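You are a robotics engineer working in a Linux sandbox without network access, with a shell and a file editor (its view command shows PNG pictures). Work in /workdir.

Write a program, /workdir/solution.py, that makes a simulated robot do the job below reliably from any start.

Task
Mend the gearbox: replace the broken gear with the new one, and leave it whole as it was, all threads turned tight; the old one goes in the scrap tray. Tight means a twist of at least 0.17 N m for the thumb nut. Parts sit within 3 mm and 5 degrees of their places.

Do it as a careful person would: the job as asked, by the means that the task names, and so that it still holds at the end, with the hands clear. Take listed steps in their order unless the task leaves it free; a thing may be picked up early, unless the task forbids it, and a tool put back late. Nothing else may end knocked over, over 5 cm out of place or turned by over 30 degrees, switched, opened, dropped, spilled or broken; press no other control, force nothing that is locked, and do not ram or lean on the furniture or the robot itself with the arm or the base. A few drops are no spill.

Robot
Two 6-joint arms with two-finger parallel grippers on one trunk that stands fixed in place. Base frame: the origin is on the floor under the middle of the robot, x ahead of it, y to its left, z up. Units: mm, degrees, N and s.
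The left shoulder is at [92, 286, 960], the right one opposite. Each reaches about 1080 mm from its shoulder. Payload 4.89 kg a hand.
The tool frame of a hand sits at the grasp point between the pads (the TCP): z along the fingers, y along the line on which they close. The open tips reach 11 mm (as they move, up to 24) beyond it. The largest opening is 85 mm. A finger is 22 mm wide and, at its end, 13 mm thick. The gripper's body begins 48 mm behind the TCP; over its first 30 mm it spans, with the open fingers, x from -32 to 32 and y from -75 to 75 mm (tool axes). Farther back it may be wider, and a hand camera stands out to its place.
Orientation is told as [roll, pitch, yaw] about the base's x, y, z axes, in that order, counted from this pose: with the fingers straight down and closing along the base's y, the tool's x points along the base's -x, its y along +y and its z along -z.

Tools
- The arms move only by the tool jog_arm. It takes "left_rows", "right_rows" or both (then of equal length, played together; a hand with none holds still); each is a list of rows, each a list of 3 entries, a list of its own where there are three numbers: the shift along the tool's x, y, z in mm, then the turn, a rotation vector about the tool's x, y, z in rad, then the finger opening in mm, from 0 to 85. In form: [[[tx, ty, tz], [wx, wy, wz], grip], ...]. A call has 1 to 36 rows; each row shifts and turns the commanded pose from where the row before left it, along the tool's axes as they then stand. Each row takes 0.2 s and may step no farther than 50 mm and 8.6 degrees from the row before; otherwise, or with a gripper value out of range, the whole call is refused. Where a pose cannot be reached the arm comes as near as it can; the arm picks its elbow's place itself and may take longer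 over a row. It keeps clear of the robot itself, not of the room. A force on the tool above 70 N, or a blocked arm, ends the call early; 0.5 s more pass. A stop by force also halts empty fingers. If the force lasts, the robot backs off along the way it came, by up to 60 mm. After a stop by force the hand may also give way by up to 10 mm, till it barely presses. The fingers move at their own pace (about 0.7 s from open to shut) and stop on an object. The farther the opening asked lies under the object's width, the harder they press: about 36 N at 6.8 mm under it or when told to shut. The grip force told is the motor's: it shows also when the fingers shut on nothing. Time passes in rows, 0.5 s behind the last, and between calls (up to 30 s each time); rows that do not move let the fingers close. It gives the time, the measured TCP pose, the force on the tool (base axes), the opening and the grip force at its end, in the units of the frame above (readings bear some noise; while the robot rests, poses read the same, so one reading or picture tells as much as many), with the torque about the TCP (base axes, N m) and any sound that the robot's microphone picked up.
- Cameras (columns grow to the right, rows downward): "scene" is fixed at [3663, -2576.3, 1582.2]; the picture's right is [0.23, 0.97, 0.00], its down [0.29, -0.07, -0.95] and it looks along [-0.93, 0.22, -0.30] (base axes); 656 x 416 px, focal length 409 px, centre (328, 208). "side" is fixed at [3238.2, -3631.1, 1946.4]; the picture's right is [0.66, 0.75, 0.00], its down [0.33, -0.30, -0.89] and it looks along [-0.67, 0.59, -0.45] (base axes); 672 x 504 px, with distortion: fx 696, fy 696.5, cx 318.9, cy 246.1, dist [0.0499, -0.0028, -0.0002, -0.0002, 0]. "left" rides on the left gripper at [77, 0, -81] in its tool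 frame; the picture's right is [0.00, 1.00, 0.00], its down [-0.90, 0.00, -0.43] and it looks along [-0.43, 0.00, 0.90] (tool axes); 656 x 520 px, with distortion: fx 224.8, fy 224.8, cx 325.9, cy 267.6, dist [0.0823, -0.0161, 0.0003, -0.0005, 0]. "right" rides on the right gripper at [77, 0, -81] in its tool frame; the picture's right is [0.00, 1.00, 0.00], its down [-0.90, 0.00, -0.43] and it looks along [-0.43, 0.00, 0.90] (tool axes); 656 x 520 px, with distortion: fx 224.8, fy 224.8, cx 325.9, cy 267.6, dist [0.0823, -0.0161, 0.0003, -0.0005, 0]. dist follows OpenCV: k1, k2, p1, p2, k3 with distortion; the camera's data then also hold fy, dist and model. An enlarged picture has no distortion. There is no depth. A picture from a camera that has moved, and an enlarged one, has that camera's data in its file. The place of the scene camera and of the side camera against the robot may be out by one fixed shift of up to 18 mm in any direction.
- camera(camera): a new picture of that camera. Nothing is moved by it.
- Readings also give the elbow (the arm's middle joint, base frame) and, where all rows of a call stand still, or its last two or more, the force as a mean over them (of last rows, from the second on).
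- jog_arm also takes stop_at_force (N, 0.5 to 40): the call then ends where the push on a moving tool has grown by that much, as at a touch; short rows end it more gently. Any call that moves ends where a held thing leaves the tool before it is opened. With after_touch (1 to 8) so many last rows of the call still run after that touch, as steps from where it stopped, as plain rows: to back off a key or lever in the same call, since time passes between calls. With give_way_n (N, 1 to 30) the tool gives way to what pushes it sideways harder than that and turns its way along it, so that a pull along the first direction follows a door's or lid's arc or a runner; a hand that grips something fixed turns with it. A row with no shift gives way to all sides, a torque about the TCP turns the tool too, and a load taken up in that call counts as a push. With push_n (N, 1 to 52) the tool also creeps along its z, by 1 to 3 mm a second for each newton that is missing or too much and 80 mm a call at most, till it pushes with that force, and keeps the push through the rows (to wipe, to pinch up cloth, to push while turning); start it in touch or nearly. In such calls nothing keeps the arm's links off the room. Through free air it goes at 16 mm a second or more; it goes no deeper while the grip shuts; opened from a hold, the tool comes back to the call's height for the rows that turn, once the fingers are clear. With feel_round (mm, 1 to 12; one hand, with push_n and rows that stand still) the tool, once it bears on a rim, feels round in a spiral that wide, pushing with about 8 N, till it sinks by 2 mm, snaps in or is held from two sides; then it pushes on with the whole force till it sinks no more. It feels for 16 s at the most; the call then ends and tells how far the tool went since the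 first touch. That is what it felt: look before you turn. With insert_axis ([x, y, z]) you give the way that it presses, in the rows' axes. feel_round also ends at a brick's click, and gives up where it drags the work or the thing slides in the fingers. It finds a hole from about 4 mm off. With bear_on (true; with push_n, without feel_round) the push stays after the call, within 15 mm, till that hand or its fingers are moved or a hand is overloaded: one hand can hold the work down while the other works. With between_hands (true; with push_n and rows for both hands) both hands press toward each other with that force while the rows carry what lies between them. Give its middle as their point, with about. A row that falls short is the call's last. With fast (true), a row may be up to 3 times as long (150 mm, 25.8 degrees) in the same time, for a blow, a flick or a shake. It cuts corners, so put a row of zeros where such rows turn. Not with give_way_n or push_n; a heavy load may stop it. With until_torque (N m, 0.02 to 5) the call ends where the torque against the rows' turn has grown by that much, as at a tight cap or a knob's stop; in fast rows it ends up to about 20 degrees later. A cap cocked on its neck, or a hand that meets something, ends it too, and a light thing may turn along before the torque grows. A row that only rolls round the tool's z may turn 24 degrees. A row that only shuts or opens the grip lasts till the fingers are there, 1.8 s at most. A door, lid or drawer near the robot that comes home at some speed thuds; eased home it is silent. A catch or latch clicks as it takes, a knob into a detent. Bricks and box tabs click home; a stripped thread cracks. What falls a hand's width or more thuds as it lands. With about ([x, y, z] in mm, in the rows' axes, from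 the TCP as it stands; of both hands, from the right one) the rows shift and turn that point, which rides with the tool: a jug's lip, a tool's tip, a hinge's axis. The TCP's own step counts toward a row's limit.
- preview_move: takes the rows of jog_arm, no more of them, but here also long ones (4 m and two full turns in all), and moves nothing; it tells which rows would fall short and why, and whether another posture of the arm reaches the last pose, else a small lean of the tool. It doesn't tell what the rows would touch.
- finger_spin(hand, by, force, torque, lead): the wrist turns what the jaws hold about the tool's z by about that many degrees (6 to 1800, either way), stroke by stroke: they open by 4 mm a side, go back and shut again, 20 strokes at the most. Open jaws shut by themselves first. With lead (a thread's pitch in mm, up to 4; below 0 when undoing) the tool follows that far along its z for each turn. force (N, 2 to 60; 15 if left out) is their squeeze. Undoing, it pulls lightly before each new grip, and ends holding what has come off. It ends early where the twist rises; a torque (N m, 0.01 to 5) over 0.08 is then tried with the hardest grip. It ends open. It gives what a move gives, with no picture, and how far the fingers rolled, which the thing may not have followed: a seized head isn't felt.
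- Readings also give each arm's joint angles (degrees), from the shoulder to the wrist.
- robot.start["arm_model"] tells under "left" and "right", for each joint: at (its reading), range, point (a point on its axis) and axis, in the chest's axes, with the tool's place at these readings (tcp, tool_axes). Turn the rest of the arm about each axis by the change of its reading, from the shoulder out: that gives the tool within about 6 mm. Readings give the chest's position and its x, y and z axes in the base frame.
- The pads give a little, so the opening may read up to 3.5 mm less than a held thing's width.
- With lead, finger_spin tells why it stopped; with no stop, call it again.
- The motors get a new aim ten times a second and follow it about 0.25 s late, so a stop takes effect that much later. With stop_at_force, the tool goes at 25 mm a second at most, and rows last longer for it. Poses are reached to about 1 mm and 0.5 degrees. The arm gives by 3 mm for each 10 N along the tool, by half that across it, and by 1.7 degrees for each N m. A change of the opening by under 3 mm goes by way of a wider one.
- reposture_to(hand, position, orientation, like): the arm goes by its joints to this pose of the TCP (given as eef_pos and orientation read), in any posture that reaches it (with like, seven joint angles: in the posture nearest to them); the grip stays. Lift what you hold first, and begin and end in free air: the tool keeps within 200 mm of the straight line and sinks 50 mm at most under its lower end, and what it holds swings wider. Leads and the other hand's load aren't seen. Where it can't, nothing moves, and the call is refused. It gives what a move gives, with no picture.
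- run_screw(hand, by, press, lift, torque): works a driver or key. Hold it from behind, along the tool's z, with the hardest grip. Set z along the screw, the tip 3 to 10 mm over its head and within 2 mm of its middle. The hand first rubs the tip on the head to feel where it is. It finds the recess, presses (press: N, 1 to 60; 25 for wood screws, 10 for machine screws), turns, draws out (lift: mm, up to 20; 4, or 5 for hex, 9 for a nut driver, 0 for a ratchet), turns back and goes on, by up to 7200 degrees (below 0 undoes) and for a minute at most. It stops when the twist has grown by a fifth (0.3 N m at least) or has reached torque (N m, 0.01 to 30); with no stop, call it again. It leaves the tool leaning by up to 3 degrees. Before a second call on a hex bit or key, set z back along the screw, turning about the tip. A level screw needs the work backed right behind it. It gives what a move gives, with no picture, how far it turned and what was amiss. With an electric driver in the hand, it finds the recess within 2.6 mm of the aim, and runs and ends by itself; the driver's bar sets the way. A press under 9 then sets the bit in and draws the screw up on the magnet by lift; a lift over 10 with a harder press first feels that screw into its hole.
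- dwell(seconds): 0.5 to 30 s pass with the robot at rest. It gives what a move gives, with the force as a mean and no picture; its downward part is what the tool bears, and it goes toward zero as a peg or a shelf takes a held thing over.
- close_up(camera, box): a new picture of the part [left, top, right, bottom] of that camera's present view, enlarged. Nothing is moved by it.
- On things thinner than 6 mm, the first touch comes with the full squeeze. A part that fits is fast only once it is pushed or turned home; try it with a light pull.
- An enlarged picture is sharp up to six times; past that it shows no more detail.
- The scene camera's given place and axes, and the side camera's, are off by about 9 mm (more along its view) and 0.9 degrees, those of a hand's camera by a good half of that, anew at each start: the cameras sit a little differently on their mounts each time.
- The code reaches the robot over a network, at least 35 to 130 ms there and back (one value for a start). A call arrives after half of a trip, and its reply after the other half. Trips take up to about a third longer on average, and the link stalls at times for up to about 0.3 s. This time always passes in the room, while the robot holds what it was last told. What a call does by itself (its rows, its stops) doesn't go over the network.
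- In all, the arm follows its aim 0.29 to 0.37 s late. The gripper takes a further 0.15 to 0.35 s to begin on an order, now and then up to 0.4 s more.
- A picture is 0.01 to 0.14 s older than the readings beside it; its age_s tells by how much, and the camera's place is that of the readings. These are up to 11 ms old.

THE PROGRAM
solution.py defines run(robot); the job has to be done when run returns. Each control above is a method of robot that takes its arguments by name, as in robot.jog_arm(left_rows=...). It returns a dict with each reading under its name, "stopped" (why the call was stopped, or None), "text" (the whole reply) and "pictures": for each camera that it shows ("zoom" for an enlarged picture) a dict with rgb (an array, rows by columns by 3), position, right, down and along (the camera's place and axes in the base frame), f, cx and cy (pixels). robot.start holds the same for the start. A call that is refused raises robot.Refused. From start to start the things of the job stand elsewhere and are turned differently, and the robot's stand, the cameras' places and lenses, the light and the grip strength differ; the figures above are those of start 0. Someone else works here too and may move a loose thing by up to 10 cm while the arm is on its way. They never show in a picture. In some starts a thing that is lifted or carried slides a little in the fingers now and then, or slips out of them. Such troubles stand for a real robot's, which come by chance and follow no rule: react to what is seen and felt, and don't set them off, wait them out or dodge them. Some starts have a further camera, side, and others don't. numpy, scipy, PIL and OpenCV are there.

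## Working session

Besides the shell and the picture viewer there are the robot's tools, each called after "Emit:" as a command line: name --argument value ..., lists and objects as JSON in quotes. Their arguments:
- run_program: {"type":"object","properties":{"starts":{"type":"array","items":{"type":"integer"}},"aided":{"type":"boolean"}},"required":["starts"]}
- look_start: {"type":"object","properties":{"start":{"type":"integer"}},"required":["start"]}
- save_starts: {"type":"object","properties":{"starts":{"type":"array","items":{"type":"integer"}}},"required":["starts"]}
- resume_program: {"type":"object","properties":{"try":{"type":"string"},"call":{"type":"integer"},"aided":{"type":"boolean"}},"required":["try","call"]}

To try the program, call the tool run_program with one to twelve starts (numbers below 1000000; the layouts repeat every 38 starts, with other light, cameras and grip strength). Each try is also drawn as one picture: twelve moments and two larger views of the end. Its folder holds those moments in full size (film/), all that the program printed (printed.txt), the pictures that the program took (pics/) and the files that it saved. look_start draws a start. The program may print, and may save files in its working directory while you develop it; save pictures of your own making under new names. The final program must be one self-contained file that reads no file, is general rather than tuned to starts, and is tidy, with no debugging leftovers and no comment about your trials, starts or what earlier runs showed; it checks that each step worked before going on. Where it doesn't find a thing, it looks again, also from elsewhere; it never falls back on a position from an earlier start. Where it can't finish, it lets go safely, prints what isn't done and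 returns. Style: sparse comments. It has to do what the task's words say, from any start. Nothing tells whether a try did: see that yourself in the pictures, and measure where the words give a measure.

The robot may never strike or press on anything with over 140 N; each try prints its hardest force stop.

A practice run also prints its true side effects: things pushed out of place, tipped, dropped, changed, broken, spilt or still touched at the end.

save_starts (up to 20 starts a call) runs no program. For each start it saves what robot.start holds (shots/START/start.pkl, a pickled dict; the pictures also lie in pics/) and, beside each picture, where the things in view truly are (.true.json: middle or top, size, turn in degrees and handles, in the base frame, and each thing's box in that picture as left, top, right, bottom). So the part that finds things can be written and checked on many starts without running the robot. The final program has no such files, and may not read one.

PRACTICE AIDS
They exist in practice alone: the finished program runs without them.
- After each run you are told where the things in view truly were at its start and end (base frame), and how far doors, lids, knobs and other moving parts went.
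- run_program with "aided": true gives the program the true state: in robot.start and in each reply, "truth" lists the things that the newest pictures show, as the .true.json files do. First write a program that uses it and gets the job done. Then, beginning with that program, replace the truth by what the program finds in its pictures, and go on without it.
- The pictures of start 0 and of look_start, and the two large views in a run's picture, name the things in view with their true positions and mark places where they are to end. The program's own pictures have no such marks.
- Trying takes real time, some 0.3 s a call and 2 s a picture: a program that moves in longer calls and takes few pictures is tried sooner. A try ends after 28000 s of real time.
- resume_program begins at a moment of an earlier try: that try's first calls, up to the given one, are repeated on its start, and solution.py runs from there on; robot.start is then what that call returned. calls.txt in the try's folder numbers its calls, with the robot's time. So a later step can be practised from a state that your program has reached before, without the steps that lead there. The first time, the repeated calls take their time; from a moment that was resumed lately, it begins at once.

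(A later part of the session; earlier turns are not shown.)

```bash
cd /workdir && cat src/a_vision.py src/b_shapes.py
```

```text
"""Mends the gearbox: nuts and cover off, broken gear into the scrap tray, new gear in, cover and nuts back on."""
import copy
import itertools
import math

import cv2
import numpy as np
from scipy import ndimage
from scipy.optimize import least_squares
from scipy.spatial.transform import Rotation

UP = np.array([0.0, 0.0, 1.0])


class Mishap(Exception):
    """A step went wrong and may be tried again."""


class Lost(Mishap):
    """A thing is out of sight or out of reach."""


# ---- Geometry (mm and degrees)

def unit(v):
    return v / np.maximum(np.linalg.norm(v, axis=-1, keepdims=True), 1e-9)


def turn(vector):
    return Rotation.from_rotvec(np.asarray(vector, float), degrees=True).as_matrix()


def wrap(angle, period=360.0):
    return (angle + period / 2) % period - period / 2


def bearing(v):
    return math.degrees(math.atan2(v[1], v[0]))


def apart(a, b):
    return np.linalg.norm(np.asarray(a)[..., :2] - np.asarray(b)[..., :2], axis=-1)


def lifted(xy, z=0.0):
    return np.c_[xy, np.full(len(xy), z)]


def ring(radius, count=96):
    angle = np.arange(count) * 2 * np.pi / count
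    return np.c_[np.cos(angle), np.sin(angle)] * (radius(angle)[:, None] if callable(radius) else radius)


def oblong(half_x, half_y, corner=0.5):
    arc = ring(corner, 32)
    return np.vstack([arc.take(range(8 * k, 8 * k + 9), 0, mode="wrap") + np.multiply(sign, [half_x - corner, half_y - corner])
                      for k, sign in enumerate([(1, 1), (-1, 1), (-1, -1), (1, -1)])])


def prism(curve, low, high, at=(0, 0)):
    return np.vstack([lifted(curve + at, low), lifted(curve + at, high)])


def paint(image, pixels, value):
    """Fills the convex hull of some points of an image."""
    return cv2.fillConvexPoly(image, cv2.convexHull(np.round(pixels * 16).astype(np.int32)), value, shift=4)


def disc(radius):
    return cv2.getStructuringElement(cv2.MORPH_ELLIPSE, (2 * round(radius) + 1,) * 2)


def spaced(curve, step):
    """Evenly spaced points of a closed curve, and its direction there."""
    closed = np.vstack([curve, curve[:1]])
    run = np.r_[0, np.cumsum(np.linalg.norm(np.diff(closed, axis=0), axis=1))]
    marks = np.arange(step / 2, run[-1], step)
    before, at, after = (np.stack([np.interp((marks + shift) % run[-1], run, c) for c in closed.T], 1)
                         for shift in (-0.1, 0, 0.1))
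    return at, unit(after - before)


class Frame:
    """A rigid pose: a place and either three axes or a turn about the vertical."""

    def __init__(self, p, R=0.0):
        self.p = np.array(p, float)
        self.R = turn(UP * R) if np.isscalar(R) else R

    def __call__(self, points):
        return np.asarray(points, float) @ self.R.T + self.p

    def __matmul__(self, other):
        return Frame(self(other.p), self.R @ other.R)

    def inverse(self):
        return Frame(-self.R.T @ self.p, self.R.T)

    def nudged(self, change):
        return self @ Frame(change[:3], turn(change[3:6]))

    def raised(self, height):
        return Frame(self.p + height * UP, self.R)

    def backed(self, distance):
        return Frame(self(distance * UP), self.R)

    @property
    def yaw(self):
        return bearing(self.R[:, 0])

    @property
    def tilt(self):
        return math.degrees(math.acos(np.clip(self.R[2, 2], -1, 1)))


# ---- Pictures

class Lens:
    """What is learnt about one hand camera: its mounting error and its colour cast."""

    def __init__(self):
        self.error = np.zeros(6)
        self.white = np.ones(3)


class View:
    """A picture with its geometry and its colour channels."""

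    def __init__(self, picture, lens):
        self.lens = lens
        self.rgb = np.asarray(picture["rgb"])
        self.size = np.array(self.rgb.shape[1::-1])
        self.given = Frame(picture["position"], np.c_[picture["right"], picture["down"], picture["along"]])
        self.f = np.array([picture["f"], picture.get("fy", picture["f"])])
        self.centre = np.array([picture["cx"], picture["cy"]]) - 0.5
        self.dist = np.array(picture.get("dist", np.zeros(5)), float)
        self.veil = lambda points: np.zeros(len(points), bool)
        self.channels = {}

    @property
    def camera(self):
        return self.given.nudged(self.lens.error)

    def project(self, points):
        local = self.camera.inverse()(points)
        xy = np.clip(local[..., :2] / np.maximum(local[..., 2:], 1e-3), -50, 50)
        if self.dist.any():
            k1, k2, p1, p2, k3 = self.dist
            x, y = xy[..., 0], xy[..., 1]
            r2 = np.minimum(x * x + y * y, 4.0)
            gain = 1 + r2 * (k1 + r2 * (k2 + r2 * k3))
            xy = np.stack([x * gain + 2 * p1 * x * y + p2 * (r2 + 2 * x * x),
                           y * gain + p1 * (r2 + 2 * y * y) + 2 * p2 * x * y], -1)
        return xy * self.f + self.centre

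    def ray(self, pixel):
        xy = ((np.asarray(pixel, float) - self.centre) / self.f).reshape(1, 1, 2)
        return self.camera.R @ unit(np.r_[cv2.undistortPoints(xy, np.eye(3), self.dist).ravel(), 1])

    def at_height(self, pixel, z):
        ray, origin = self.ray(pixel), self.camera.p
        return origin + ray * (z - origin[2]) / min(ray[2], -1e-3)

    def inside(self, pixels, margin=0):
        return ((pixels >= margin) & (pixels <= self.size - 1 - margin)).all(-1)

    def pixel_area(self, point):
        """How many square mm, across the line of sight, one pixel covers at a point."""
        local = self.camera.inverse()(point)
        return max(local[2], 1.0) ** 3 / np.linalg.norm(local) / self.f.prod()

    def channel(self, name):
        if not self.channels:
            smooth = cv2.GaussianBlur(self.rgb.astype(np.float32), (0, 0), 0.8)
            r, g, b = np.moveaxis(np.log(smooth / self.lens.white.astype(np.float32) + 10), -1, 0)
            light = (r + g + b) / 3
            self.channels = dict(light=light, dark=np.percentile(light, 92) - np.maximum(r, b), yellow=r - b,
                                 blue=b - r, red=r - g, brass=(r + g) / 2 - b + 0.5 * r)
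        return self.channels[name]

    def mask(self, *colours, shade=0.8):
        blue, red, yellow, dark = map(self.channel, ("blue", "red", "yellow", "dark"))
        masks = dict(blue=(blue > 0.62) & (blue + red > 0.25),
                     tinted=blue - red > 0.13,
                     brass=(yellow > 0.38) & (red < 0.55 * yellow) & (dark < 1.5),
                     black=(dark > shade) & (blue - red < 0.2) & (yellow < 0.26) & (red < 0.16),
                     dull=((dark > shade + 0.1) | (dark > 0.45) & (yellow > 0.1)) & (np.abs(yellow) < 0.38) & (red < 0.3),
                     coloured=(np.abs(yellow) > 0.35) | (red > 0.3),
                     red=(red > 0.55) & (yellow < 1.35 * red))
        return np.any([masks[colour] for colour in colours], 0).astype(np.uint8)

    def sample(self, image, pixels, outside=np.nan):
        values = ndimage.map_coordinates(image, [pixels[..., 1], pixels[..., 0]], order=1, mode="nearest")
        return np.where(self.inside(pixels), values, outside)

    def balance(self):
        """Takes the brightest large surface, the bench, as white."""
        pixels = self.rgb.reshape(-1, 3).astype(float)
        level = pixels.min(1)
        low, high = np.percentile(level, [82, 97])
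        white = np.median(pixels[(level >= low) & (level <= high)], 0)
        self.lens.white = white / white.mean()
        self.channels = {}


# ---- Fitting outlines to pictures

class Outline:
    """A closed curve drawn up from low to high; the channel is higher inside it than outside."""

    def __init__(self, curve, low, high, channel, step, at=(0, 0)):
        xy, tangent = spaced(curve, step)
        self.xy, self.normal = xy + at, lifted(tangent[:, ::-1] * (1, -1))
        self.low, self.high, self.channel = low, high, channel

    def seen_from(self, eye):
        facing = ((eye[:2] - self.xy) * self.normal[:, :2]).sum(1) > 0
        near, far = (self.low, self.high) if eye[2] > self.high else (self.high, self.low)
        return np.c_[self.xy, np.where(facing, near, far)]


def hidden(points, eye, blockers):
    """Which points lie behind an upright box (x, y, half_x, half_y, low, high); without half_y, a cylinder."""
    result = np.zeros(len(points), bool)
    for x, y, half_x, half_y, low, high in blockers:
        for z in np.linspace(low, high, 2 + int((high - low) / 3)):
            part = (z - points[:, 2]) / (eye[2] - points[:, 2] + 1e-9)
            offset = np.abs(points[:, :2] + part[:, None] * (eye[:2] - points[:, :2]) - (x, y))
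            within = np.hypot(*offset.T) < half_x if half_y is None else (offset < (half_x, half_y)).all(1)
            result |= within & (part > 1e-4) & (part < 1)
    return result


class Shape:
    """The outlines of a thing, whose frame lies in the middle of its underside, and what hides them."""

    def __init__(self, outlines, blockers=()):
        self.outlines, self.blockers = outlines, blockers

    def visible(self, view, frame):
        eye = frame.inverse()(view.camera.p)
        for outline in self.outlines:
            points = outline.seen_from(eye)
            shown = view.inside(view.project(frame(points)), 3) & ~view.veil(frame(points))
            shown &= ~hidden(points, eye, self.blockers)
            yield points[shown], outline.normal[shown], view.channel(outline.channel)


class Matches:
    """Points of a shape's outline, each paired with the picture edge found across from it."""

    def __init__(self, view, shape, frame, reach):
        self.view = view
        steps = np.arange(-reach - 1.5, reach + 1.6, 0.5)
        offsets = steps[2:-2]
        found = []
        for points, normals, image in shape.visible(view, frame):
            pixels = view.project(frame(points))
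            along = unit(view.project(frame(points + 0.1 * np.cross(UP, normals))) - pixels)
            across = along[:, ::-1] * (1, -1)
            across *= np.sign(((view.project(frame(points + 0.1 * normals)) - pixels) * across).sum(1))[:, None]
            line = pixels[:, None] + steps[:, None] * across[:, None]
            profile = sum(view.sample(image, line + k * along[:, None]) for k in (-0.8, 0, 0.8)) / 3
            fall = np.nan_to_num(profile[:, :-4] - profile[:, 4:])
            peak = (fall[:, 1:-1] >= fall[:, :-2]) & (fall[:, 1:-1] >= fall[:, 2:])
            best = 1 + np.argmax(peak * fall[:, 1:-1] * (1 - 0.5 * (offsets[1:-1] / reach) ** 2), 1)
            rows = np.arange(len(best))
            before, top, after = (fall[rows, best + k] for k in (-1, 0, 1))
            shift = offsets[best] + np.clip(0.25 * (before - after) / np.minimum(before - 2 * top + after, -1e-6), -1, 1)
            weight = np.clip(top / 0.15, 0, 1) * (top > 0.04) * peak[rows, best - 1]
            found.append((points, pixels + shift[:, None] * across, across, weight))
        self.points, self.pixels, self.across, self.weight = (np.concatenate(a) for a in zip(*found))

    def misses(self, frame):
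        return ((self.view.project(frame(self.points)) - self.pixels) * self.across).sum(1)

    def residuals(self, frame):
        return self.weight * self.misses(frame)

    def share(self, frame):
        """The part of the visible outline that lies on an edge."""
        if len(self.weight) < 25:
            return 0.0
        tolerance = max(1.2, 0.25 / math.sqrt(self.view.pixel_area(frame.p)))
        return float(((np.abs(self.misses(frame)) < tolerance) & (self.weight > 0.3)).mean())


def solve(residuals, start, spread, scale):
    """Robust least squares; spread tells how far each unknown may be from zero."""
    def terms(x):
        r = residuals(x) / scale
        return np.r_[np.sign(r) * np.sqrt(np.log1p(r * r)), x / spread]

    return least_squares(terms, start, x_scale=np.minimum(spread, 1.0), max_nfev=12).x


def scan(view, shape, pivot, within, spread):
    """Tries ever closer clouds of poses for the one with the most contrast across the outline."""
    random = np.random.default_rng(0)
    best, width = np.zeros((1, 6)), 1.5 * spread
    for probe, count in ((2.0, 1200), (1.4, 600), (0.9, 500), (0.6, 400)):
        tries = np.vstack([best, best[random.integers(len(best), size=count)] + random.uniform(-1, 1, (count, 6)) * width])
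        turns, score = turn(tries[:, 3:]).transpose(0, 2, 1), np.zeros(len(tries))
        for points, normals, image in shape.visible(view, pivot.nudged(best[0]) @ within):
            inner, outer = (view.sample(image, view.project(pivot(within((points + side * normals)[::2]) @ turns + tries[:, None, :3])))
                            for side in (-probe, probe))
            score += np.clip(np.nan_to_num(inner - outer), -0.3, 0.3).sum(1)
        best, width = tries[np.argsort(-score)[:6]], width * 0.35
    return best[0]


def fit(view, shape, frame, spread, axes=None):
    """Shifts and turns a frame till the shape lies on the picture's edges; gives it and the share that matches."""
    spread = np.array(spread, float)
    pivot = Frame(frame.p, frame.R if axes is None else axes)
    within = pivot.inverse() @ frame
    free, change = spread > 0, scan(view, shape, pivot, within, spread)

    def moved(x):
        change[free] = x
        return pivot.nudged(change) @ within

    x = change[free]
    for reach in (7, 4, 2.5):
        matches = Matches(view, shape, moved(x), reach)
        x = solve(lambda y: matches.residuals(moved(y)), x, spread[free], reach / 4)
    show(view, shape, moved(x), matches)  # dev
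    return moved(x), matches.share(moved(x))


# ---- Finding the pose of a fallen thing from its silhouettes

class Silhouette:
    """A picture's votes for and against a part, redrawn as seen when looking straight at a point."""
    SIZE = 140

    def __init__(self, view, votes, part, centre):
        along, distance = unit(centre - view.camera.p), np.linalg.norm(centre - view.camera.p)
        right = unit(np.cross(view.camera.R[:, 1], along))
        eye = Frame(view.camera.p, np.c_[right, np.cross(along, right), along])
        self.solids, self.to_eye, self.focal = part.solids, eye.inverse(), distance * self.SIZE / (2 * part.radius + 36)
        points = eye(distance * lifted((np.indices((self.SIZE,) * 2).T.reshape(-1, 2) - self.SIZE / 2) / self.focal, 1))
        self.votes = (view.sample(votes, view.project(points), 0) * ~view.veil(points)).reshape(self.SIZE, -1)
        self.view, self.spots = view, view.project(points)  # dev

    def draw(self, frame):
        canvas = np.zeros(self.votes.shape, np.uint8)
        for local in map(self.to_eye @ frame, self.solids):
            paint(canvas, local[:, :2] / local[:, 2:] * self.focal + self.SIZE / 2, 1)
        return canvas

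    def score(self, frame):
        return self.votes[self.draw(frame) > 0].sum()

    def tally(self, frame):
        """The votes within the part's silhouette, and those just around it."""
        inside = self.draw(frame)
        return self.votes[inside > 0], self.votes[cv2.dilate(inside, disc(6)) > cv2.dilate(inside, disc(2))]


def agreement(silhouettes, frame):
    """From 0 to 1: how well the votes for a part fill its silhouettes and end there."""
    within, around = map(np.concatenate, zip(*(s.tally(frame) for s in silhouettes)))
    return ((within > 0).sum() / max(np.abs(within).sum(), 0.45 * within.size, 1)
            * (1 - (around > 0).sum() / max((around != 0).sum(), 1)))


def match_silhouettes(silhouettes, part, centre):
    """The few poses of a part, its middle near the centre and their axes well apart, that score best; with the scores."""
    random, origin = np.random.default_rng(0), Frame(-part.middle * UP)
    poses, best = [Frame(centre, R) for R in Rotation.from_quat(random.normal(size=(1400, 4))).as_matrix()], []
    for spread in 0.78 ** np.arange(12):
        # Most things come to lie flat, so a level pose counts for a little more.
        scored = best + [(pose, sum(s.score(pose @ origin) for s in silhouettes) * (1 + 0.08 * pose.R[2, 2] ** 40)) for pose in poses]
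        best = []
        for pose, score in sorted(scored, key=lambda entry: -entry[1]):
            if len(best) < 4 + 16 * spread and all(pose.R[:, 2] @ other.R[:, 2] < 0.85 for other, _ in best):
                best.append((pose, score))
        changes = random.normal(size=(400, 6)) * spread * (2.5, 2.5, 2.5, 10, 10, 10) * random.uniform(0.3, 1, (400, 1))
        poses = [best[k % len(best)][0].nudged(change) for k, change in enumerate(changes)]
    return [(pose @ origin, score) for pose, score in best]


# ---- The gearbox and its parts

STUD, PINION = 68.0, 36.5
GEAR_SEAT, COVER_SEAT, NUT_SEAT = 94.6, 111.0, 115.0
PIN_TOP, STUD_TOP, BOX_TOP = 110.0, 126.0, 129.0
THREAD, PITCH, TIGHT = 6.3, 1.0, 0.34
TOOTH, PINION_TOOTH = 360 / 14, 360 / 10
KNOB = np.array([0, 0, COVER_SEAT + 11.5])
BOX_CORNERS = np.vstack([lifted(oblong(105, 50)), lifted(oblong(84, 30), BOX_TOP)])
BASE, STAND, PLATE = prism(oblong(102, 47), 0, 8, (0, -2.5)), prism(oblong(81, 29), 8, 94), lifted(oblong(80, 28), 94)
MOTORS = [prism(ring(15, 16), 14, 88, (x, 0)) for x in (-PINION, PINION)]
WORKS = [prism(ring(radius, 16), 94, high, (side * x, 0)) for side in (-1, 1)
         for x, radius, high in ((STUD, 7, STUD_TOP), (PINION, 18.5, 101), (PINION, 9, PIN_TOP), (0, 4, PIN_TOP))]


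def gear_shape(teeth, root, tip):
    flank = [(root - 0.12, 2.0), (tip - 3.0, 2.0), (tip, 0.8)]
    tooth = np.array([(x, -y) for x, y in flank] + flank[::-1])
    rim = np.vstack([tooth @ turn(UP * 360 * k / teeth)[:2, :2].T for k in range(teeth)])
    return Shape([Outline(rim, 6, 6, "brass", 0.8), Outline(ring(2.75), 15, 15, "dark", 0.6)], [(0, 0, 8.3, None, 6.5, 14.9)])


def nut_outline(x=0.0, z=0.0):
    return Outline(ring(lambda a: 11.88 + 0.5 * np.cos(12 * a)), z + 3.8, z + 13, "dark", 0.7, (x, 0))


def cover_outlines(z=0.0):
    return [Outline(oblong(79.9, 23.9), z + 1, z + 3.9, "blue", 2.0), Outline(ring(7.5), z + 4, z + 17.7, "blue", 1.0)]


SMALL_GEAR = gear_shape(10, 11.25, 17.55)
GEARBOX = Shape([Outline(oblong(99.75, 44.8, 1.0), 0, 8.2, "yellow", 2.5, (0, -2.5)), *cover_outlines(COVER_SEAT),
                 *(nut_outline(x, NUT_SEAT) for x in (-STUD, STUD))],
                [(0, 0, 81, 29, 88, 94), (0, 0, 80, 24, 112.5, 114), (0, 0, 7, None, 116, 128),
                 *((x, 0, 11.3, None, 120, 127) for x in (-STUD, STUD))])


class Part:
    """A loose thing. Its place is "box", "hand", "bench" (upright on it), "tray", "astray", or None while unknown.

    Held squarely it is width wide, with the hand grip_height over its underside. Astray it is taken by one of its
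    grips: a point between the pads, the width there, the steps round its axis, and the level the fingers stay above.
    Let go at a tilt under rights_itself, it falls upright.
    """
    likeness, speck, notch, confusable, rights_itself = 0.6, 2, 2, True, 75

    def __init__(self, seat, place="box"):
        self.seat, self.frame, self.place, self.missed, self.fell = seat, seat, place, [], False
        self.footprint = np.vstack([lifted(spaced(self.rim * share, 6)[0]) for share in (1, 0.7, 0.4, 0.15)])
        self.hull = np.vstack([*self.solids, self.footprint + self.solids[0][0, 2] * UP])
        self.radius = np.linalg.norm(self.rim, axis=1).max()

    def surroundings(self, frame, margin):
        """Points that bound the part, with a margin all round."""
        rim = frame(self.footprint + margin * unit(self.footprint))
        return np.vstack([rim, rim + 2 * self.middle * UP])

    def bottom(self, frame):
        return frame(self.hull)[:, 2].min()

    def way_up(self, view, frame):
        """From -1 to 1: whether a picture shows the boss round the bore, or the plain face, just where the pose has it."""
        facing = unit(frame.inverse()(view.camera.p))[2] * np.sign(self.boss_face - self.plain_face)
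        rings = np.array([lifted(ring(radius, 24), self.boss_face if facing > 0 else self.plain_face) for radius in (6.2, 7.7, 9.2)])
        roughness = np.abs(np.diff(view.sample(view.channel("light"), view.project(frame(rings)), 0), axis=0)).mean()
        return np.clip(roughness / 0.06 - 1, -1, 1) * np.sign(facing) * (abs(facing) > 0.35)


class Nut(Part):
    name, colours, area = "thumb nut", ("black",), (230, 1000)
    shape, rim, middle, period = Shape([nut_outline()]), ring(12.5), 8.4, 30
    solids = [prism(ring(12, 16), 3.8, 13), prism(ring(7.5, 12), 0, 3.8)]
    width, grip_height, grips = 24.5, 26.5, [((0, 0, 8.4), 24.5, 30, -math.inf)]
    rights_itself, plain_face, boss_face = 45, 13, 3.8


class Cover(Part):
    name, colours, area, confusable = "cover", ("blue", "tinted"), (90, 500), False
    shape, rim, middle, period = Shape(cover_outlines(), [(0, 0, 7, None, 5, 17)]), oblong(80, 24), 11.5, 180
    solids = [prism(oblong(80, 24)[4::9], 0, 4), prism(ring(7.5, 12), 4, 18)]
    width, grip_height = 16, 29
    grips = [((0, 0, 13), 16, 30, 5), *(((x, 0, 2), 48, 180, -math.inf) for x in (-45, 45))]

    def way_up(self, view, frame):
        return 2 * view.sample(view.mask("blue") * 1.0, view.project(frame(lifted(ring(3, 8), 12))), 0.5).mean() - 1


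class Gear(Part):
    name, colours, area, speck, notch = "new gear", ("brass", "dull"), (200, 1900), 0.6, 5.7
    shape, rim, middle, period = gear_shape(14, 17.25, 23.55), ring(23.5), 5, TOOTH
    solids = [prism(ring(22, 20), 0, 6), prism(ring(8, 12), 6, 15)]
    width, grip_height, grips = 16, 31.2, [((0, 0, 12), 16, 30, 7), ((0, 0, 3), 46, 30, -math.inf)]
    plain_face, boss_face = 0, 6


class BrokenGear(Gear):
    name, colours, area, likeness = "broken gear", ("dull",), (300, 2100), 0.35
    solids = [prism(ring(21, 20), 0, 6), Gear.solids[1]]


class Tray(Part):
    name, colours, area = "scrap tray", ("red",), (3000, 16000)
    rim, middle, period, floor, likeness = oblong(60, 50, 10), 14, 180, 4, 0.45
    shape = Shape([Outline(rim, 8, 27, "red", 2.0)])
    solids = [prism(rim, 0, floor), *(prism(oblong(*half), 0, 28, at) for side in (-1, 1)
                                      for half, at in (((2, 48), (58 * side, 0)), ((58, 2), (0, 48 * side))))]

    def holds(self, point):
        return bool((np.abs(self.frame.inverse()(point) - 14 * UP) < (56, 46, 18)).all())


def blobs(view, colour, without=(), shade=0.8):
    """The middles and sizes, in pixels, of the compact patches of a colour that lie outside some convex bodies."""
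    mask = view.mask(colour, shade=shade)
    for solid in without:
        paint(mask, view.project(solid), 0)
    _, _, stats, centres = cv2.connectedComponentsWithStats(mask)
    return [(centre, area) for centre, (_, _, *sides, area) in zip(centres[1:], stats[1:]) if area >= max(6, max(sides) ** 2 / 6)]


def fallen_poses(views, unclear, part, places):
    """The likely poses, with their scores, of a part whose middle lies at one of the places."""
    support, votes = [], []
    for view, veil in zip(views, unclear):
        scale, usable = 1 / math.sqrt(view.pixel_area(places.mean(0))), 1 - veil * part.confusable
        core = cv2.morphologyEx(view.mask(part.colours[0]) * usable, cv2.MORPH_OPEN, disc(1.2 * scale))
        support.append(view.sample(cv2.GaussianBlur(core * 1.0, (0, 0), 5 * scale), view.project(places), 0) * ~view.veil(places))
        mask = cv2.morphologyEx(view.mask(*part.colours) * usable, cv2.MORPH_OPEN, disc(part.speck * scale))
        mask = cv2.morphologyEx(mask, cv2.MORPH_CLOSE, disc(part.notch * scale))
        # A coloured thing may stand in front of the part, so it counts less against it than the bench does.
        votes.append(np.where(mask, 1.0, (veil - 1.0) * (1 - 0.65 * view.mask("coloured"))))
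    strength, found = np.sqrt(support).sum(0) * (np.median(support, 0) > 0.2), []
    for _ in range(3):
        if not strength.any():
            break
        anchor = places[strength.argmax()]
        note("anchor", part.name, anchor, np.array(support)[:, strength.argmax()])  # dev
        strength[np.linalg.norm(places - anchor, axis=1) < 1.6 * part.radius] = 0
        silhouettes = [Silhouette(view, vote, part, anchor) for view, vote in zip(views, votes)]
        poses = [(frame, score * (1 + 0.1 * np.mean([part.way_up(view, frame) for view in views])))
                 for frame, score in match_silhouettes(silhouettes, part, anchor)]
        show_silhouettes(silhouettes, poses, _)  # dev
        found += [(frame, score) for frame, score in poses
                  if agreement(silhouettes, frame) > 0.66 and part.bottom(frame) > places[:, 2].min() - 13]
    return found


def box_likeness(view, knob):
    """How well two dark nuts and a blue plate surround a knob, and the turn at which they do."""
    yaws = np.arange(0, 180, 2.0)
    way = lifted(ring(1.0, 180)[:90])[:, None]

    def values(channel, places, z):
        x, y = np.array(places, float).T[:, None, :, None]
        return view.sample(view.channel(channel), view.project(knob + x * way + y * np.cross(UP, way) + z * UP), 0)

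    dark = np.minimum(*(values("dark", ring(7.5, 8) + (x, 0), 2).mean(1) for x in (-STUD, STUD)))
    blue = np.clip(values("blue", [(x, y) for x in (-50, -22, 22, 50) for y in (-19, 19)], -7), 0, 0.3).mean(1)
    score = np.clip(dark - 0.4, 0, 1.2) * np.clip(10 * blue, 0, 1)
    best = int(np.argmax(ndimage.uniform_filter1d(score, 5, mode="wrap")))
    return score[best], yaws[best]


def find_gearbox(views):
    """Triangulates the blue knob that has a thumb nut on either side."""
    sights = [(view, view.ray(pixel), area) for view in views for pixel, area in blobs(view, "blue")]
    best, found = 0.35, None
    for k, (one, a, area_a) in enumerate(sights):
        for two, b, area_b in sights[:k]:
            if one is two or a @ b > math.cos(math.radians(20)):
                continue
            s, t = np.linalg.lstsq(np.c_[a, -b], two.camera.p - one.camera.p, rcond=None)[0]
            p, q = one.camera.p + s * a, two.camera.p + t * b
            areas = area_a * one.pixel_area(p), area_b * two.pixel_area(q)
            if min(s, t) < 80 or np.linalg.norm(p - q) > 25 or min(areas) < 60 or max(areas) > 700:
                continue
            (score_a, yaw_a), (score_b, yaw_b) = box_likeness(one, p), box_likeness(two, q)
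            if min(score_a, score_b) > best and abs(wrap(yaw_a - yaw_b, 180)) < 12:
                best = min(score_a, score_b)
                found = Frame((p + q) / 2 - KNOB, yaw_a + wrap(yaw_b - yaw_a, 180) / 2)
    return found


def calibrate(views, box):
    """Finds the gearbox's pose and the cameras' mounting errors together; gives the pose and the views that agree."""
    fits = {0: [], 180: []}
    for view in views:
        knob = box(KNOB)
        spots = [view.at_height(pixel, knob[2]) for pixel, area in blobs(view, "blue") if area * view.pixel_area(knob) > 60]
        spot = min(spots, key=lambda p: apart(p, knob), default=knob)
        for half_turn, found in fits.items():
            found.append((view, *fit(view, GEARBOX, Frame(spot - KNOB, box.yaw + half_turn), [2, 2, 6, 0.7, 0.7, 2.5])))
    half_turn = max(fits, key=lambda k: sum(share for _, _, share in fits[k]))
    box = Frame(box.p, box.yaw + half_turn)
    matches = [Matches(view, GEARBOX, frame, 2.5) for view, frame, share in fits[half_turn] if share > 0.55]
    if not matches:
        return box, []
    lenses = list({id(view.lens): view.lens for view in views}.values())

    def placed(x):
        for k, lens in enumerate(lenses):
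            lens.error = x[4 + 6 * k:10 + 6 * k].copy()
        return box.nudged(np.r_[x[:3], 0, 0, x[3]])

    def residuals(x):
        frame = placed(x)
        return np.concatenate([m.residuals(frame) for m in matches])

    spread = np.r_[30, 30, 30, 10, np.tile([4, 4, 4, 0.5, 0.5, 0.5], len(lenses))]
    x = np.r_[np.zeros(4), np.concatenate([lens.error for lens in lenses])]
    for scale in (30, 4, 1):
        x = solve(residuals, x, spread, scale)
    frame = placed(x)
    return frame, [m.view for m in matches if m.share(frame) > 0.5]
```

```bash
cd /workdir && cat src/c_bench.py src/d_hand.py
```

```text
# ---- The bench

def bare_pixels(view, seeds):
    """The plain, uncoloured patches of a picture that hold many of the seeds, points on the bench."""
    slope = 0
    for name in ("light", "yellow"):
        smooth = cv2.GaussianBlur(view.channel(name), (0, 0), 0.7)
        slope = np.maximum(slope, np.hypot(*np.gradient(smooth)))
    plain = (slope < 0.022) & (np.abs(view.channel("yellow")) < 0.16) & (np.abs(view.channel("red")) < 0.13)
    labels, _ = ndimage.label(ndimage.binary_erosion(plain & (view.channel("dark") < 0.9), iterations=3, border_value=1))
    pixels = view.project(seeds)
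    x, y = np.round(pixels[view.inside(pixels)]).astype(int).T
    names, counts = np.unique(labels[y, x][labels[y, x] > 0], return_counts=True)
    return ndimage.binary_dilation(np.isin(labels, names[counts >= 0.12 * counts.sum()]), iterations=4).astype(np.float32)


class Bench:
    """A map of the bench top: where it is bare, and how high things may stand on it."""
    CELL, CORNER, CELLS, TALLEST = 5.0, np.array([250.0, -750.0]), (230, 300), 290
    MARGINS, WEIGHTS = (0, 10, 20, 35), (6, 0.7, 0.12, 0.04)

    def __init__(self, box, views):
        self.z = box.p[2]
        self.points = lifted(np.indices(self.CELLS).reshape(2, -1).T * self.CELL + self.CORNER, self.z).reshape(*self.CELLS, 3)
        seeds = box(lifted(spaced(oblong(140, 85, 40), 8)[0]))
        masks = [bare_pixels(view, seeds) for view in views]
        self.masks = masks  # dev
        heights = np.full(self.CELLS, float(self.TALLEST))
        for height in range(0, self.TALLEST, 10):
            unknown = heights == self.TALLEST
            votes = sum(view.sample(mask, view.project(self.points[unknown] + height * UP), 0) > 0.5
                        for view, mask in zip(views, masks))
            heights[unknown] = np.where(votes >= 2, height, self.TALLEST)
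        labels, _ = ndimage.label(heights == 0)
        self.bare = labels == np.argmax(np.bincount(labels.ravel())[1:]) + 1
        outline = cv2.convexHull(np.argwhere(self.bare)[:, ::-1].astype(np.int32))
        self.top = cv2.fillConvexPoly(np.zeros(self.CELLS, np.uint8), outline, 1) > 0
        self.edge = ndimage.distance_transform_edt(self.top) * self.CELL
        tall = ((heights == self.TALLEST) & (self.edge > 15)).astype(np.uint8)
        tall = cv2.morphologyEx(tall, cv2.MORPH_CLOSE, disc(45 / self.CELL)) > 0
        heights *= self.edge > 15
        heights[tall] = self.TALLEST
        # The tall thing behind the work, the leaflet, leans away from it.
        for depth in range(120, 0, -5):
            heights[tall & ~tall[self.cells(self.points - depth * box.R[:, 1])]] = 30 + 2.1 * depth
        gearbox = self.under(box(lifted(oblong(108, 55))))
        heights[gearbox], self.lasting = 0, tall | gearbox
        self.fixed = self.stamp(heights, [box(solid) for solid in (BASE, STAND, *WORKS)])
        self.furnish([])

    def cells(self, points):
        cells = np.round((np.asarray(points)[..., :2] - self.CORNER) / self.CELL).astype(int)
        return tuple(np.moveaxis(np.clip(cells, 0, np.array(self.CELLS) - 1), -1, 0))

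    def under(self, solid):
        return paint(np.zeros(self.CELLS, np.uint8), (solid[:, 1::-1] - self.CORNER[::-1]) / self.CELL, 1) > 0

    def stamp(self, heights, solids):
        for solid in solids:
            heights = np.maximum(heights, self.under(solid) * (solid[:, 2].max() - self.z))
        return heights

    def forget(self, part):
        """Takes a loose thing out of the fixed map."""
        self.fixed[self.under(part.surroundings(part.frame, 16)) & ~self.lasting] = 0

    def furnish(self, parts):
        """Brings the loose parts into the map as they lie now."""
        loose = self.stamp(np.zeros(self.CELLS), [part.frame(solid) for part in parts for solid in part.solids])
        self.heights = [cv2.dilate(np.maximum(self.fixed, loose), disc(margin / self.CELL)) for margin in self.MARGINS]
        self.room = ndimage.distance_transform_edt(self.bare & (loose == 0)) * self.CELL

    def headroom(self, points, level=2):
        return points[..., 2] - self.z - self.heights[level][self.cells(points)]

    def risk(self, points):
        """A measure of how near to something the points of a hand come."""
        return sum(weight * np.clip(1 - self.headroom(points, level), 0, 30).sum() for level, weight in enumerate(self.WEIGHTS))

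    def confirm_bare(self, view, points):
        """Checks a patch of the bench in a new picture, and notes it if something lies there now."""
        points = points[~view.veil(points)]
        yellow, red, dark = (view.sample(view.channel(name), view.project(points), 0) for name in ("yellow", "red", "dark"))
        taken = points[(np.abs(yellow) > 0.25) | (red > 0.3) | (dark > 1.15)]
        if len(taken) <= 2:
            return True
        self.bare[self.cells(taken)] = False
        return False


# ---- The hands. A hand's frame is its tool frame turned upright: z toward the wrist, the camera toward -x.

FLIP = np.diag([-1.0, 1.0, -1.0])
FINGER_TIP = 23.5
PALM = np.vstack([[(x, y, 48) for x in (-32, 0, 32) for y in range(-75, 76, 25)],
                  [(x, y, z) for x, z in ((-57, 60), (-82, 72), (-96, 95), (62, 72)) for y in (-20, 0, 20)],
                  *(lifted(ring(46, 8), z) for z in (110, 200, 290))])


def pad_tips(width):
    """The four corners of the pads' ends; the fingers draw back as they open."""
    reach = math.sqrt(57 ** 2 - (width / 2 - 6.3) ** 2) - 33
    return np.array([(x, y, -reach) for x in (-11, 11) for y in (-width / 2, width / 2)])


def fingers(width, opening):
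    """Points on the underside of the fingers as they close from an opening to a width."""
    return np.vstack([pad_tips(width), pad_tips(opening), pad_tips(opening) * (1, 1 + 26 / max(opening, 1), 1),
                      [(x, side * (opening / 2 + y), z) for x in (-20, 20) for side in (-1, 1) for y, z in ((30, 5), (40, 28))]])


def release(part, held, width, leans):
    """The lean that sets a held part down upright, or failing that on edge, and from least high.

    Gives its drawback, the hand's pose, and the level of the floor under it.
    """
    turns = turn(np.outer(leans, (0, 1, 0)))
    bottom, tips, palm = ((turns[:, 2] @ points.T).min(1) for points in (held(part.hull), pad_tips(width), PALM))
    floor = np.min([bottom, tips - 0.5, palm - 7], 0)
    tilt = np.degrees(np.arccos(np.clip(turns[:, 2] @ held.R[:, 2], -1, 1)))
    drawback = np.where(tilt < part.rights_itself, tilt, 90 + 2 * np.abs(tilt - 90)) + 5 * (bottom - floor)
    best = drawback.argmin()
    return drawback[best], Frame([0, 0, 0], turns[best]), floor[best]


def frame_of(stance):
    """A stance is x, y, z, the turn about the vertical, and the wrist's lean toward x and y."""
    return Frame(stance[:3], turn([-stance[5], stance[4], 0]) @ turn(UP * stance[3]))


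class Hand:
    def __init__(self, robot, side):
        self.robot, self.side = robot, side
        self.sign = 1 if side == "left" else -1
        self.shoulder = np.array([60.0, 420.0 * self.sign, 960.0])
        self.home = Frame([450, 330 * self.sign, 1100])
        self.grip, self.part, self.held, self.span, self.square = 85.0, None, None, 0.0, False
        self.read(robot.start)
        self.aim = self.stance(self.frame)
        self.lens = Lens()
        self.first = View(robot.start["pictures"][side], self.lens)
        self.mount = self.frame.inverse() @ self.first.given

    def read(self, reply):
        self.frame = Frame(reply[self.side + "_eef_pos"],
                           Rotation.from_euler("xyz", reply[self.side + "_orientation"], degrees=True).as_matrix())
        self.width = reply[self.side + "_gripper_width"]
        self.force = np.array(reply[self.side + "_ft_force"])

    def arm(self, frame):
        """The heading of the arm's plane, the forearm's end, and the reach left over, for a pose of the hand."""
        wrist = frame([0, 0, 242]) - self.shoulder
        heading = bearing(wrist) + self.sign * math.degrees(math.asin(min(134 / np.hypot(*wrist[:2]), 1)))
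        normal = turn(UP * heading)[:, 1]
        end = wrist + 100 * unit(np.cross(frame.R[:, 2], normal)) + 134 * self.sign * normal
        return heading, end + self.shoulder, min(817 - np.linalg.norm(end), np.hypot(*end[:2]) - 200)

    def spare(self, frame):
        return self.arm(frame)[2]

    def stance(self, frame):
        lean = frame.tilt * unit(frame.R[:2, 2])
        yaw, heading = bearing(turn([lean[1], -lean[0], 0]) @ frame.R[:, 0]), self.arm(frame)[0]
        return np.r_[frame.p, heading + wrap(yaw - heading), lean]

    def twist(self, frame):
        return abs(self.stance(frame)[3] - self.arm(frame)[0])

    def leaning(self, frame, angle, about):
        """The pose tipped toward the shoulder about a point."""
        pivot = Frame(about, turn(angle * np.cross(UP, unit((self.shoulder - about) * (1, 1, 0)))))
        return pivot @ Frame(frame.p - about, frame.R)

    def within_reach(self, frame, about=None):
        for angle in range(0, 60, 2):
            tipped = self.leaning(frame, angle, frame.p if about is None else about)
            if self.spare(tipped) > 3:
                break
        return tipped

    def body(self, frame, *more):
        """Points on the underside of the hand and the forearm, and further points that ride with the hand."""
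        end = self.arm(frame)[1]
        forearm = [end + (self.shoulder + 350 * UP - end) * share + lifted(ring(35, 6), -40) for share in (0, 0.1, 0.2)]
        return np.vstack([frame(np.vstack([PALM, *more])), *forearm])

    def front(self):
        """The fingers and what they hold."""
        opening = max(self.grip, self.width)
        return np.vstack([fingers(min(self.width, opening), opening), *([self.held(self.part.hull)] if self.part else [])])

    def resting(self, leans=range(-60, 61)):
        """The pose over a floor, of those that lean so, from which the held part is best let go."""
        _, pose, floor = release(self.part, self.held, self.width, leans)
        load = pose @ self.held
        return Frame([*load(self.part.middle * UP)[:2], floor], load.yaw).inverse() @ pose

    def rows(self, goal, step, count=None):
        change = goal - self.aim
        angle = abs(change[3]) + np.linalg.norm(change[4:])
        count = count or max(1, math.ceil(np.linalg.norm(change[:3]) / step), math.ceil(angle / 8.2))
        rows, at = [], frame_of(self.aim)
        for k in range(1, count + 1):
            # The robot takes shifts to a tenth of a millimetre, so each row makes up for the rounding of the last.
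            rest = at.inverse() @ frame_of(self.aim + change * k / count)
            shift, rotation = rest.p.round(1), Rotation.from_matrix(rest.R).as_rotvec().round(4)
            at = at.nudged(np.r_[shift, np.degrees(rotation)])
            rows.append([(FLIP @ shift).tolist(), (FLIP @ rotation).tolist(), self.grip])
        self.aim = goal.copy()
        return rows

    def still(self, count):
        return [[[0, 0, 0], [0, 0, 0], self.grip]] * count

    def follow(self, reply, rebased=False):
        """Takes in a reply; notices a part that has left the fingers."""
        self.read(reply)
        measured = self.stance(self.frame)
        if rebased or np.abs(measured - self.aim)[3:].max() > 2:
            self.aim = measured
        elif reply["stopped"] or np.linalg.norm(self.frame.p - self.aim[:3]) > 4:
            self.aim[:3] = self.frame.p
        if self.part:
            self.part.frame = self.frame @ self.held
            if self.width < 0.7 * self.span or "left the tool" in (reply["stopped"] or ""):
                part, self.part = self.part, None
                part.place, part.fell = None, True
                raise Mishap(f"the {part.name} slipped out of the fingers")
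        return reply["stopped"]

    def play(self, rows, rebased=False, **options):
        for first in range(0, len(rows), 36):
            reply = self.robot.jog_arm(**{self.side + "_rows": rows[first:first + 36]}, **options)
            if first + 36 < len(rows) and not reply["stopped"]:
                continue
            return self.follow(reply, rebased)

    def move(self, *frames, settle=0, step=None):
        rows = []
        for frame in frames:
            goal = self.stance(frame)
            if np.abs(goal - self.aim).max() > 0.05:
                rows += (self.still(1) if rows else []) + self.rows(goal, step or (28 if self.part else 45))
        stopped = self.play(rows + self.still(settle))
        if stopped:
            raise Mishap(f"the {self.side} arm was stopped: {stopped}")

    def feel(self, frame, force, step=4.0):
        """Goes slowly toward a pose; tells whether it touched something first."""
        self.aim[:3] = self.frame.p
        return bool(self.play(self.rows(self.stance(frame), step), stop_at_force=force))

    def press(self):
        self.play(self.still(10), True, push_n=8, give_way_n=1)

    def wiggle(self):
        middle = self.aim.copy()
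        self.play(sum((self.rows(middle + (0, 0, 0, yaw, 0, 0), 1, 7) for yaw in (7, -7, 14, -14, 0)), []), True, push_n=4)

    def feel_round(self):
        self.play(self.still(6), True, push_n=8, feel_round=3)

    def at(self, frame, tolerance):
        rest = frame.inverse() @ self.frame
        return np.linalg.norm(rest.p) < tolerance and Rotation.from_matrix(rest.R).magnitude() < math.radians(4)

    def draw_back(self, distance, settle=0):
        self.move(self.within_reach(frame_of(self.aim).backed(distance)), settle=settle, step=10)

    def set_grip(self, opening):
        self.grip = float(opening)
        self.play(self.still(2))

    def travel(self, bench, goal, opening=None, settle=0):
        """Goes to a pose: up as far as need be, across, and down."""
        start = frame_of(self.aim)
        self.grip = self.grip if opening is None else float(opening)
        for z in np.arange(min(start.p[2], goal.p[2]), bench.z + 380, 12):
            corners = [self.within_reach(f.raised(z - f.p[2])) if z > f.p[2] else f for f in (start, goal)]
            a, b = map(self.stance, corners)
            count = 2 + int(apart(a, b) / 15 + abs(a[3] - b[3]) / 10)
            if all(bench.headroom(self.body(frame_of(s), self.front())).min() > 12 for s in np.linspace(a, b, count)):
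                break
        self.move(*corners, goal, settle=settle)

    def spin(self, by, **options):
        reply = self.robot.finger_spin(hand=self.side, by=by, lead=math.copysign(PITCH, by), **options)
        return self.follow(reply, True) or "", abs(reply["fingers rolled"])

    def viewpoint(self, target, distance, yaw=0, lean=0, aside=0):
        """A pose from which the camera looks at a point; yaw counts from the line from the shoulder."""
        frame = Frame(target, bearing(target - self.shoulder) + yaw)
        frame = frame.nudged(np.r_[-self.mount(distance * unit(np.array([aside, -0.12, 1]))), 0, 0, 0])
        return self.within_reach(self.leaning(frame, lean, target), target)

    def seen(self, picture, at_load=False):
        view = View(picture, self.lens)
        view.hand = view.given @ self.mount.inverse()
        half, local = self.width / 2, view.hand.inverse()
        blockers = [(0, side * (half + y), 11.8, y + 0.5, low, high) for side in (-1, 1)
                    for y, low, high in ((8, -FINGER_TIP - 0.5, -10), (12, -10, 12), (24, 12, 48))] + [(0, 0, 34, 75, 46, 60)]
        if self.part and not at_load:
            load = self.held(self.part.hull)
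            low, high = load.min(0), load.max(0)
            blockers.append((*(low + high)[:2] / 2, *(high - low)[:2] / 2 + 4, low[2] - 2, high[2]))
        view.veil = lambda points: hidden(local(points), local(view.camera.p), blockers)
        return view

    def look(self):
        return self.seen(self.robot.camera(camera=self.side)["pictures"][self.side])

    def close_up(self, points, at_load=False):
        present = copy.copy(self.first)
        present.given = self.frame @ self.mount
        pixels = present.project(points)
        low, high = pixels.min(0) - 6, pixels.max(0) + 6
        half = np.minimum(np.maximum((high - low) / 2, present.size / 12), present.size / 2)
        middle = np.clip((low + high) / 2, half, present.size - half)
        box = [int(v) for v in (*(middle - half), *(middle + half))]
        return self.seen(self.robot.close_up(camera=self.side, box=box)["pictures"]["zoom"], at_load)
```

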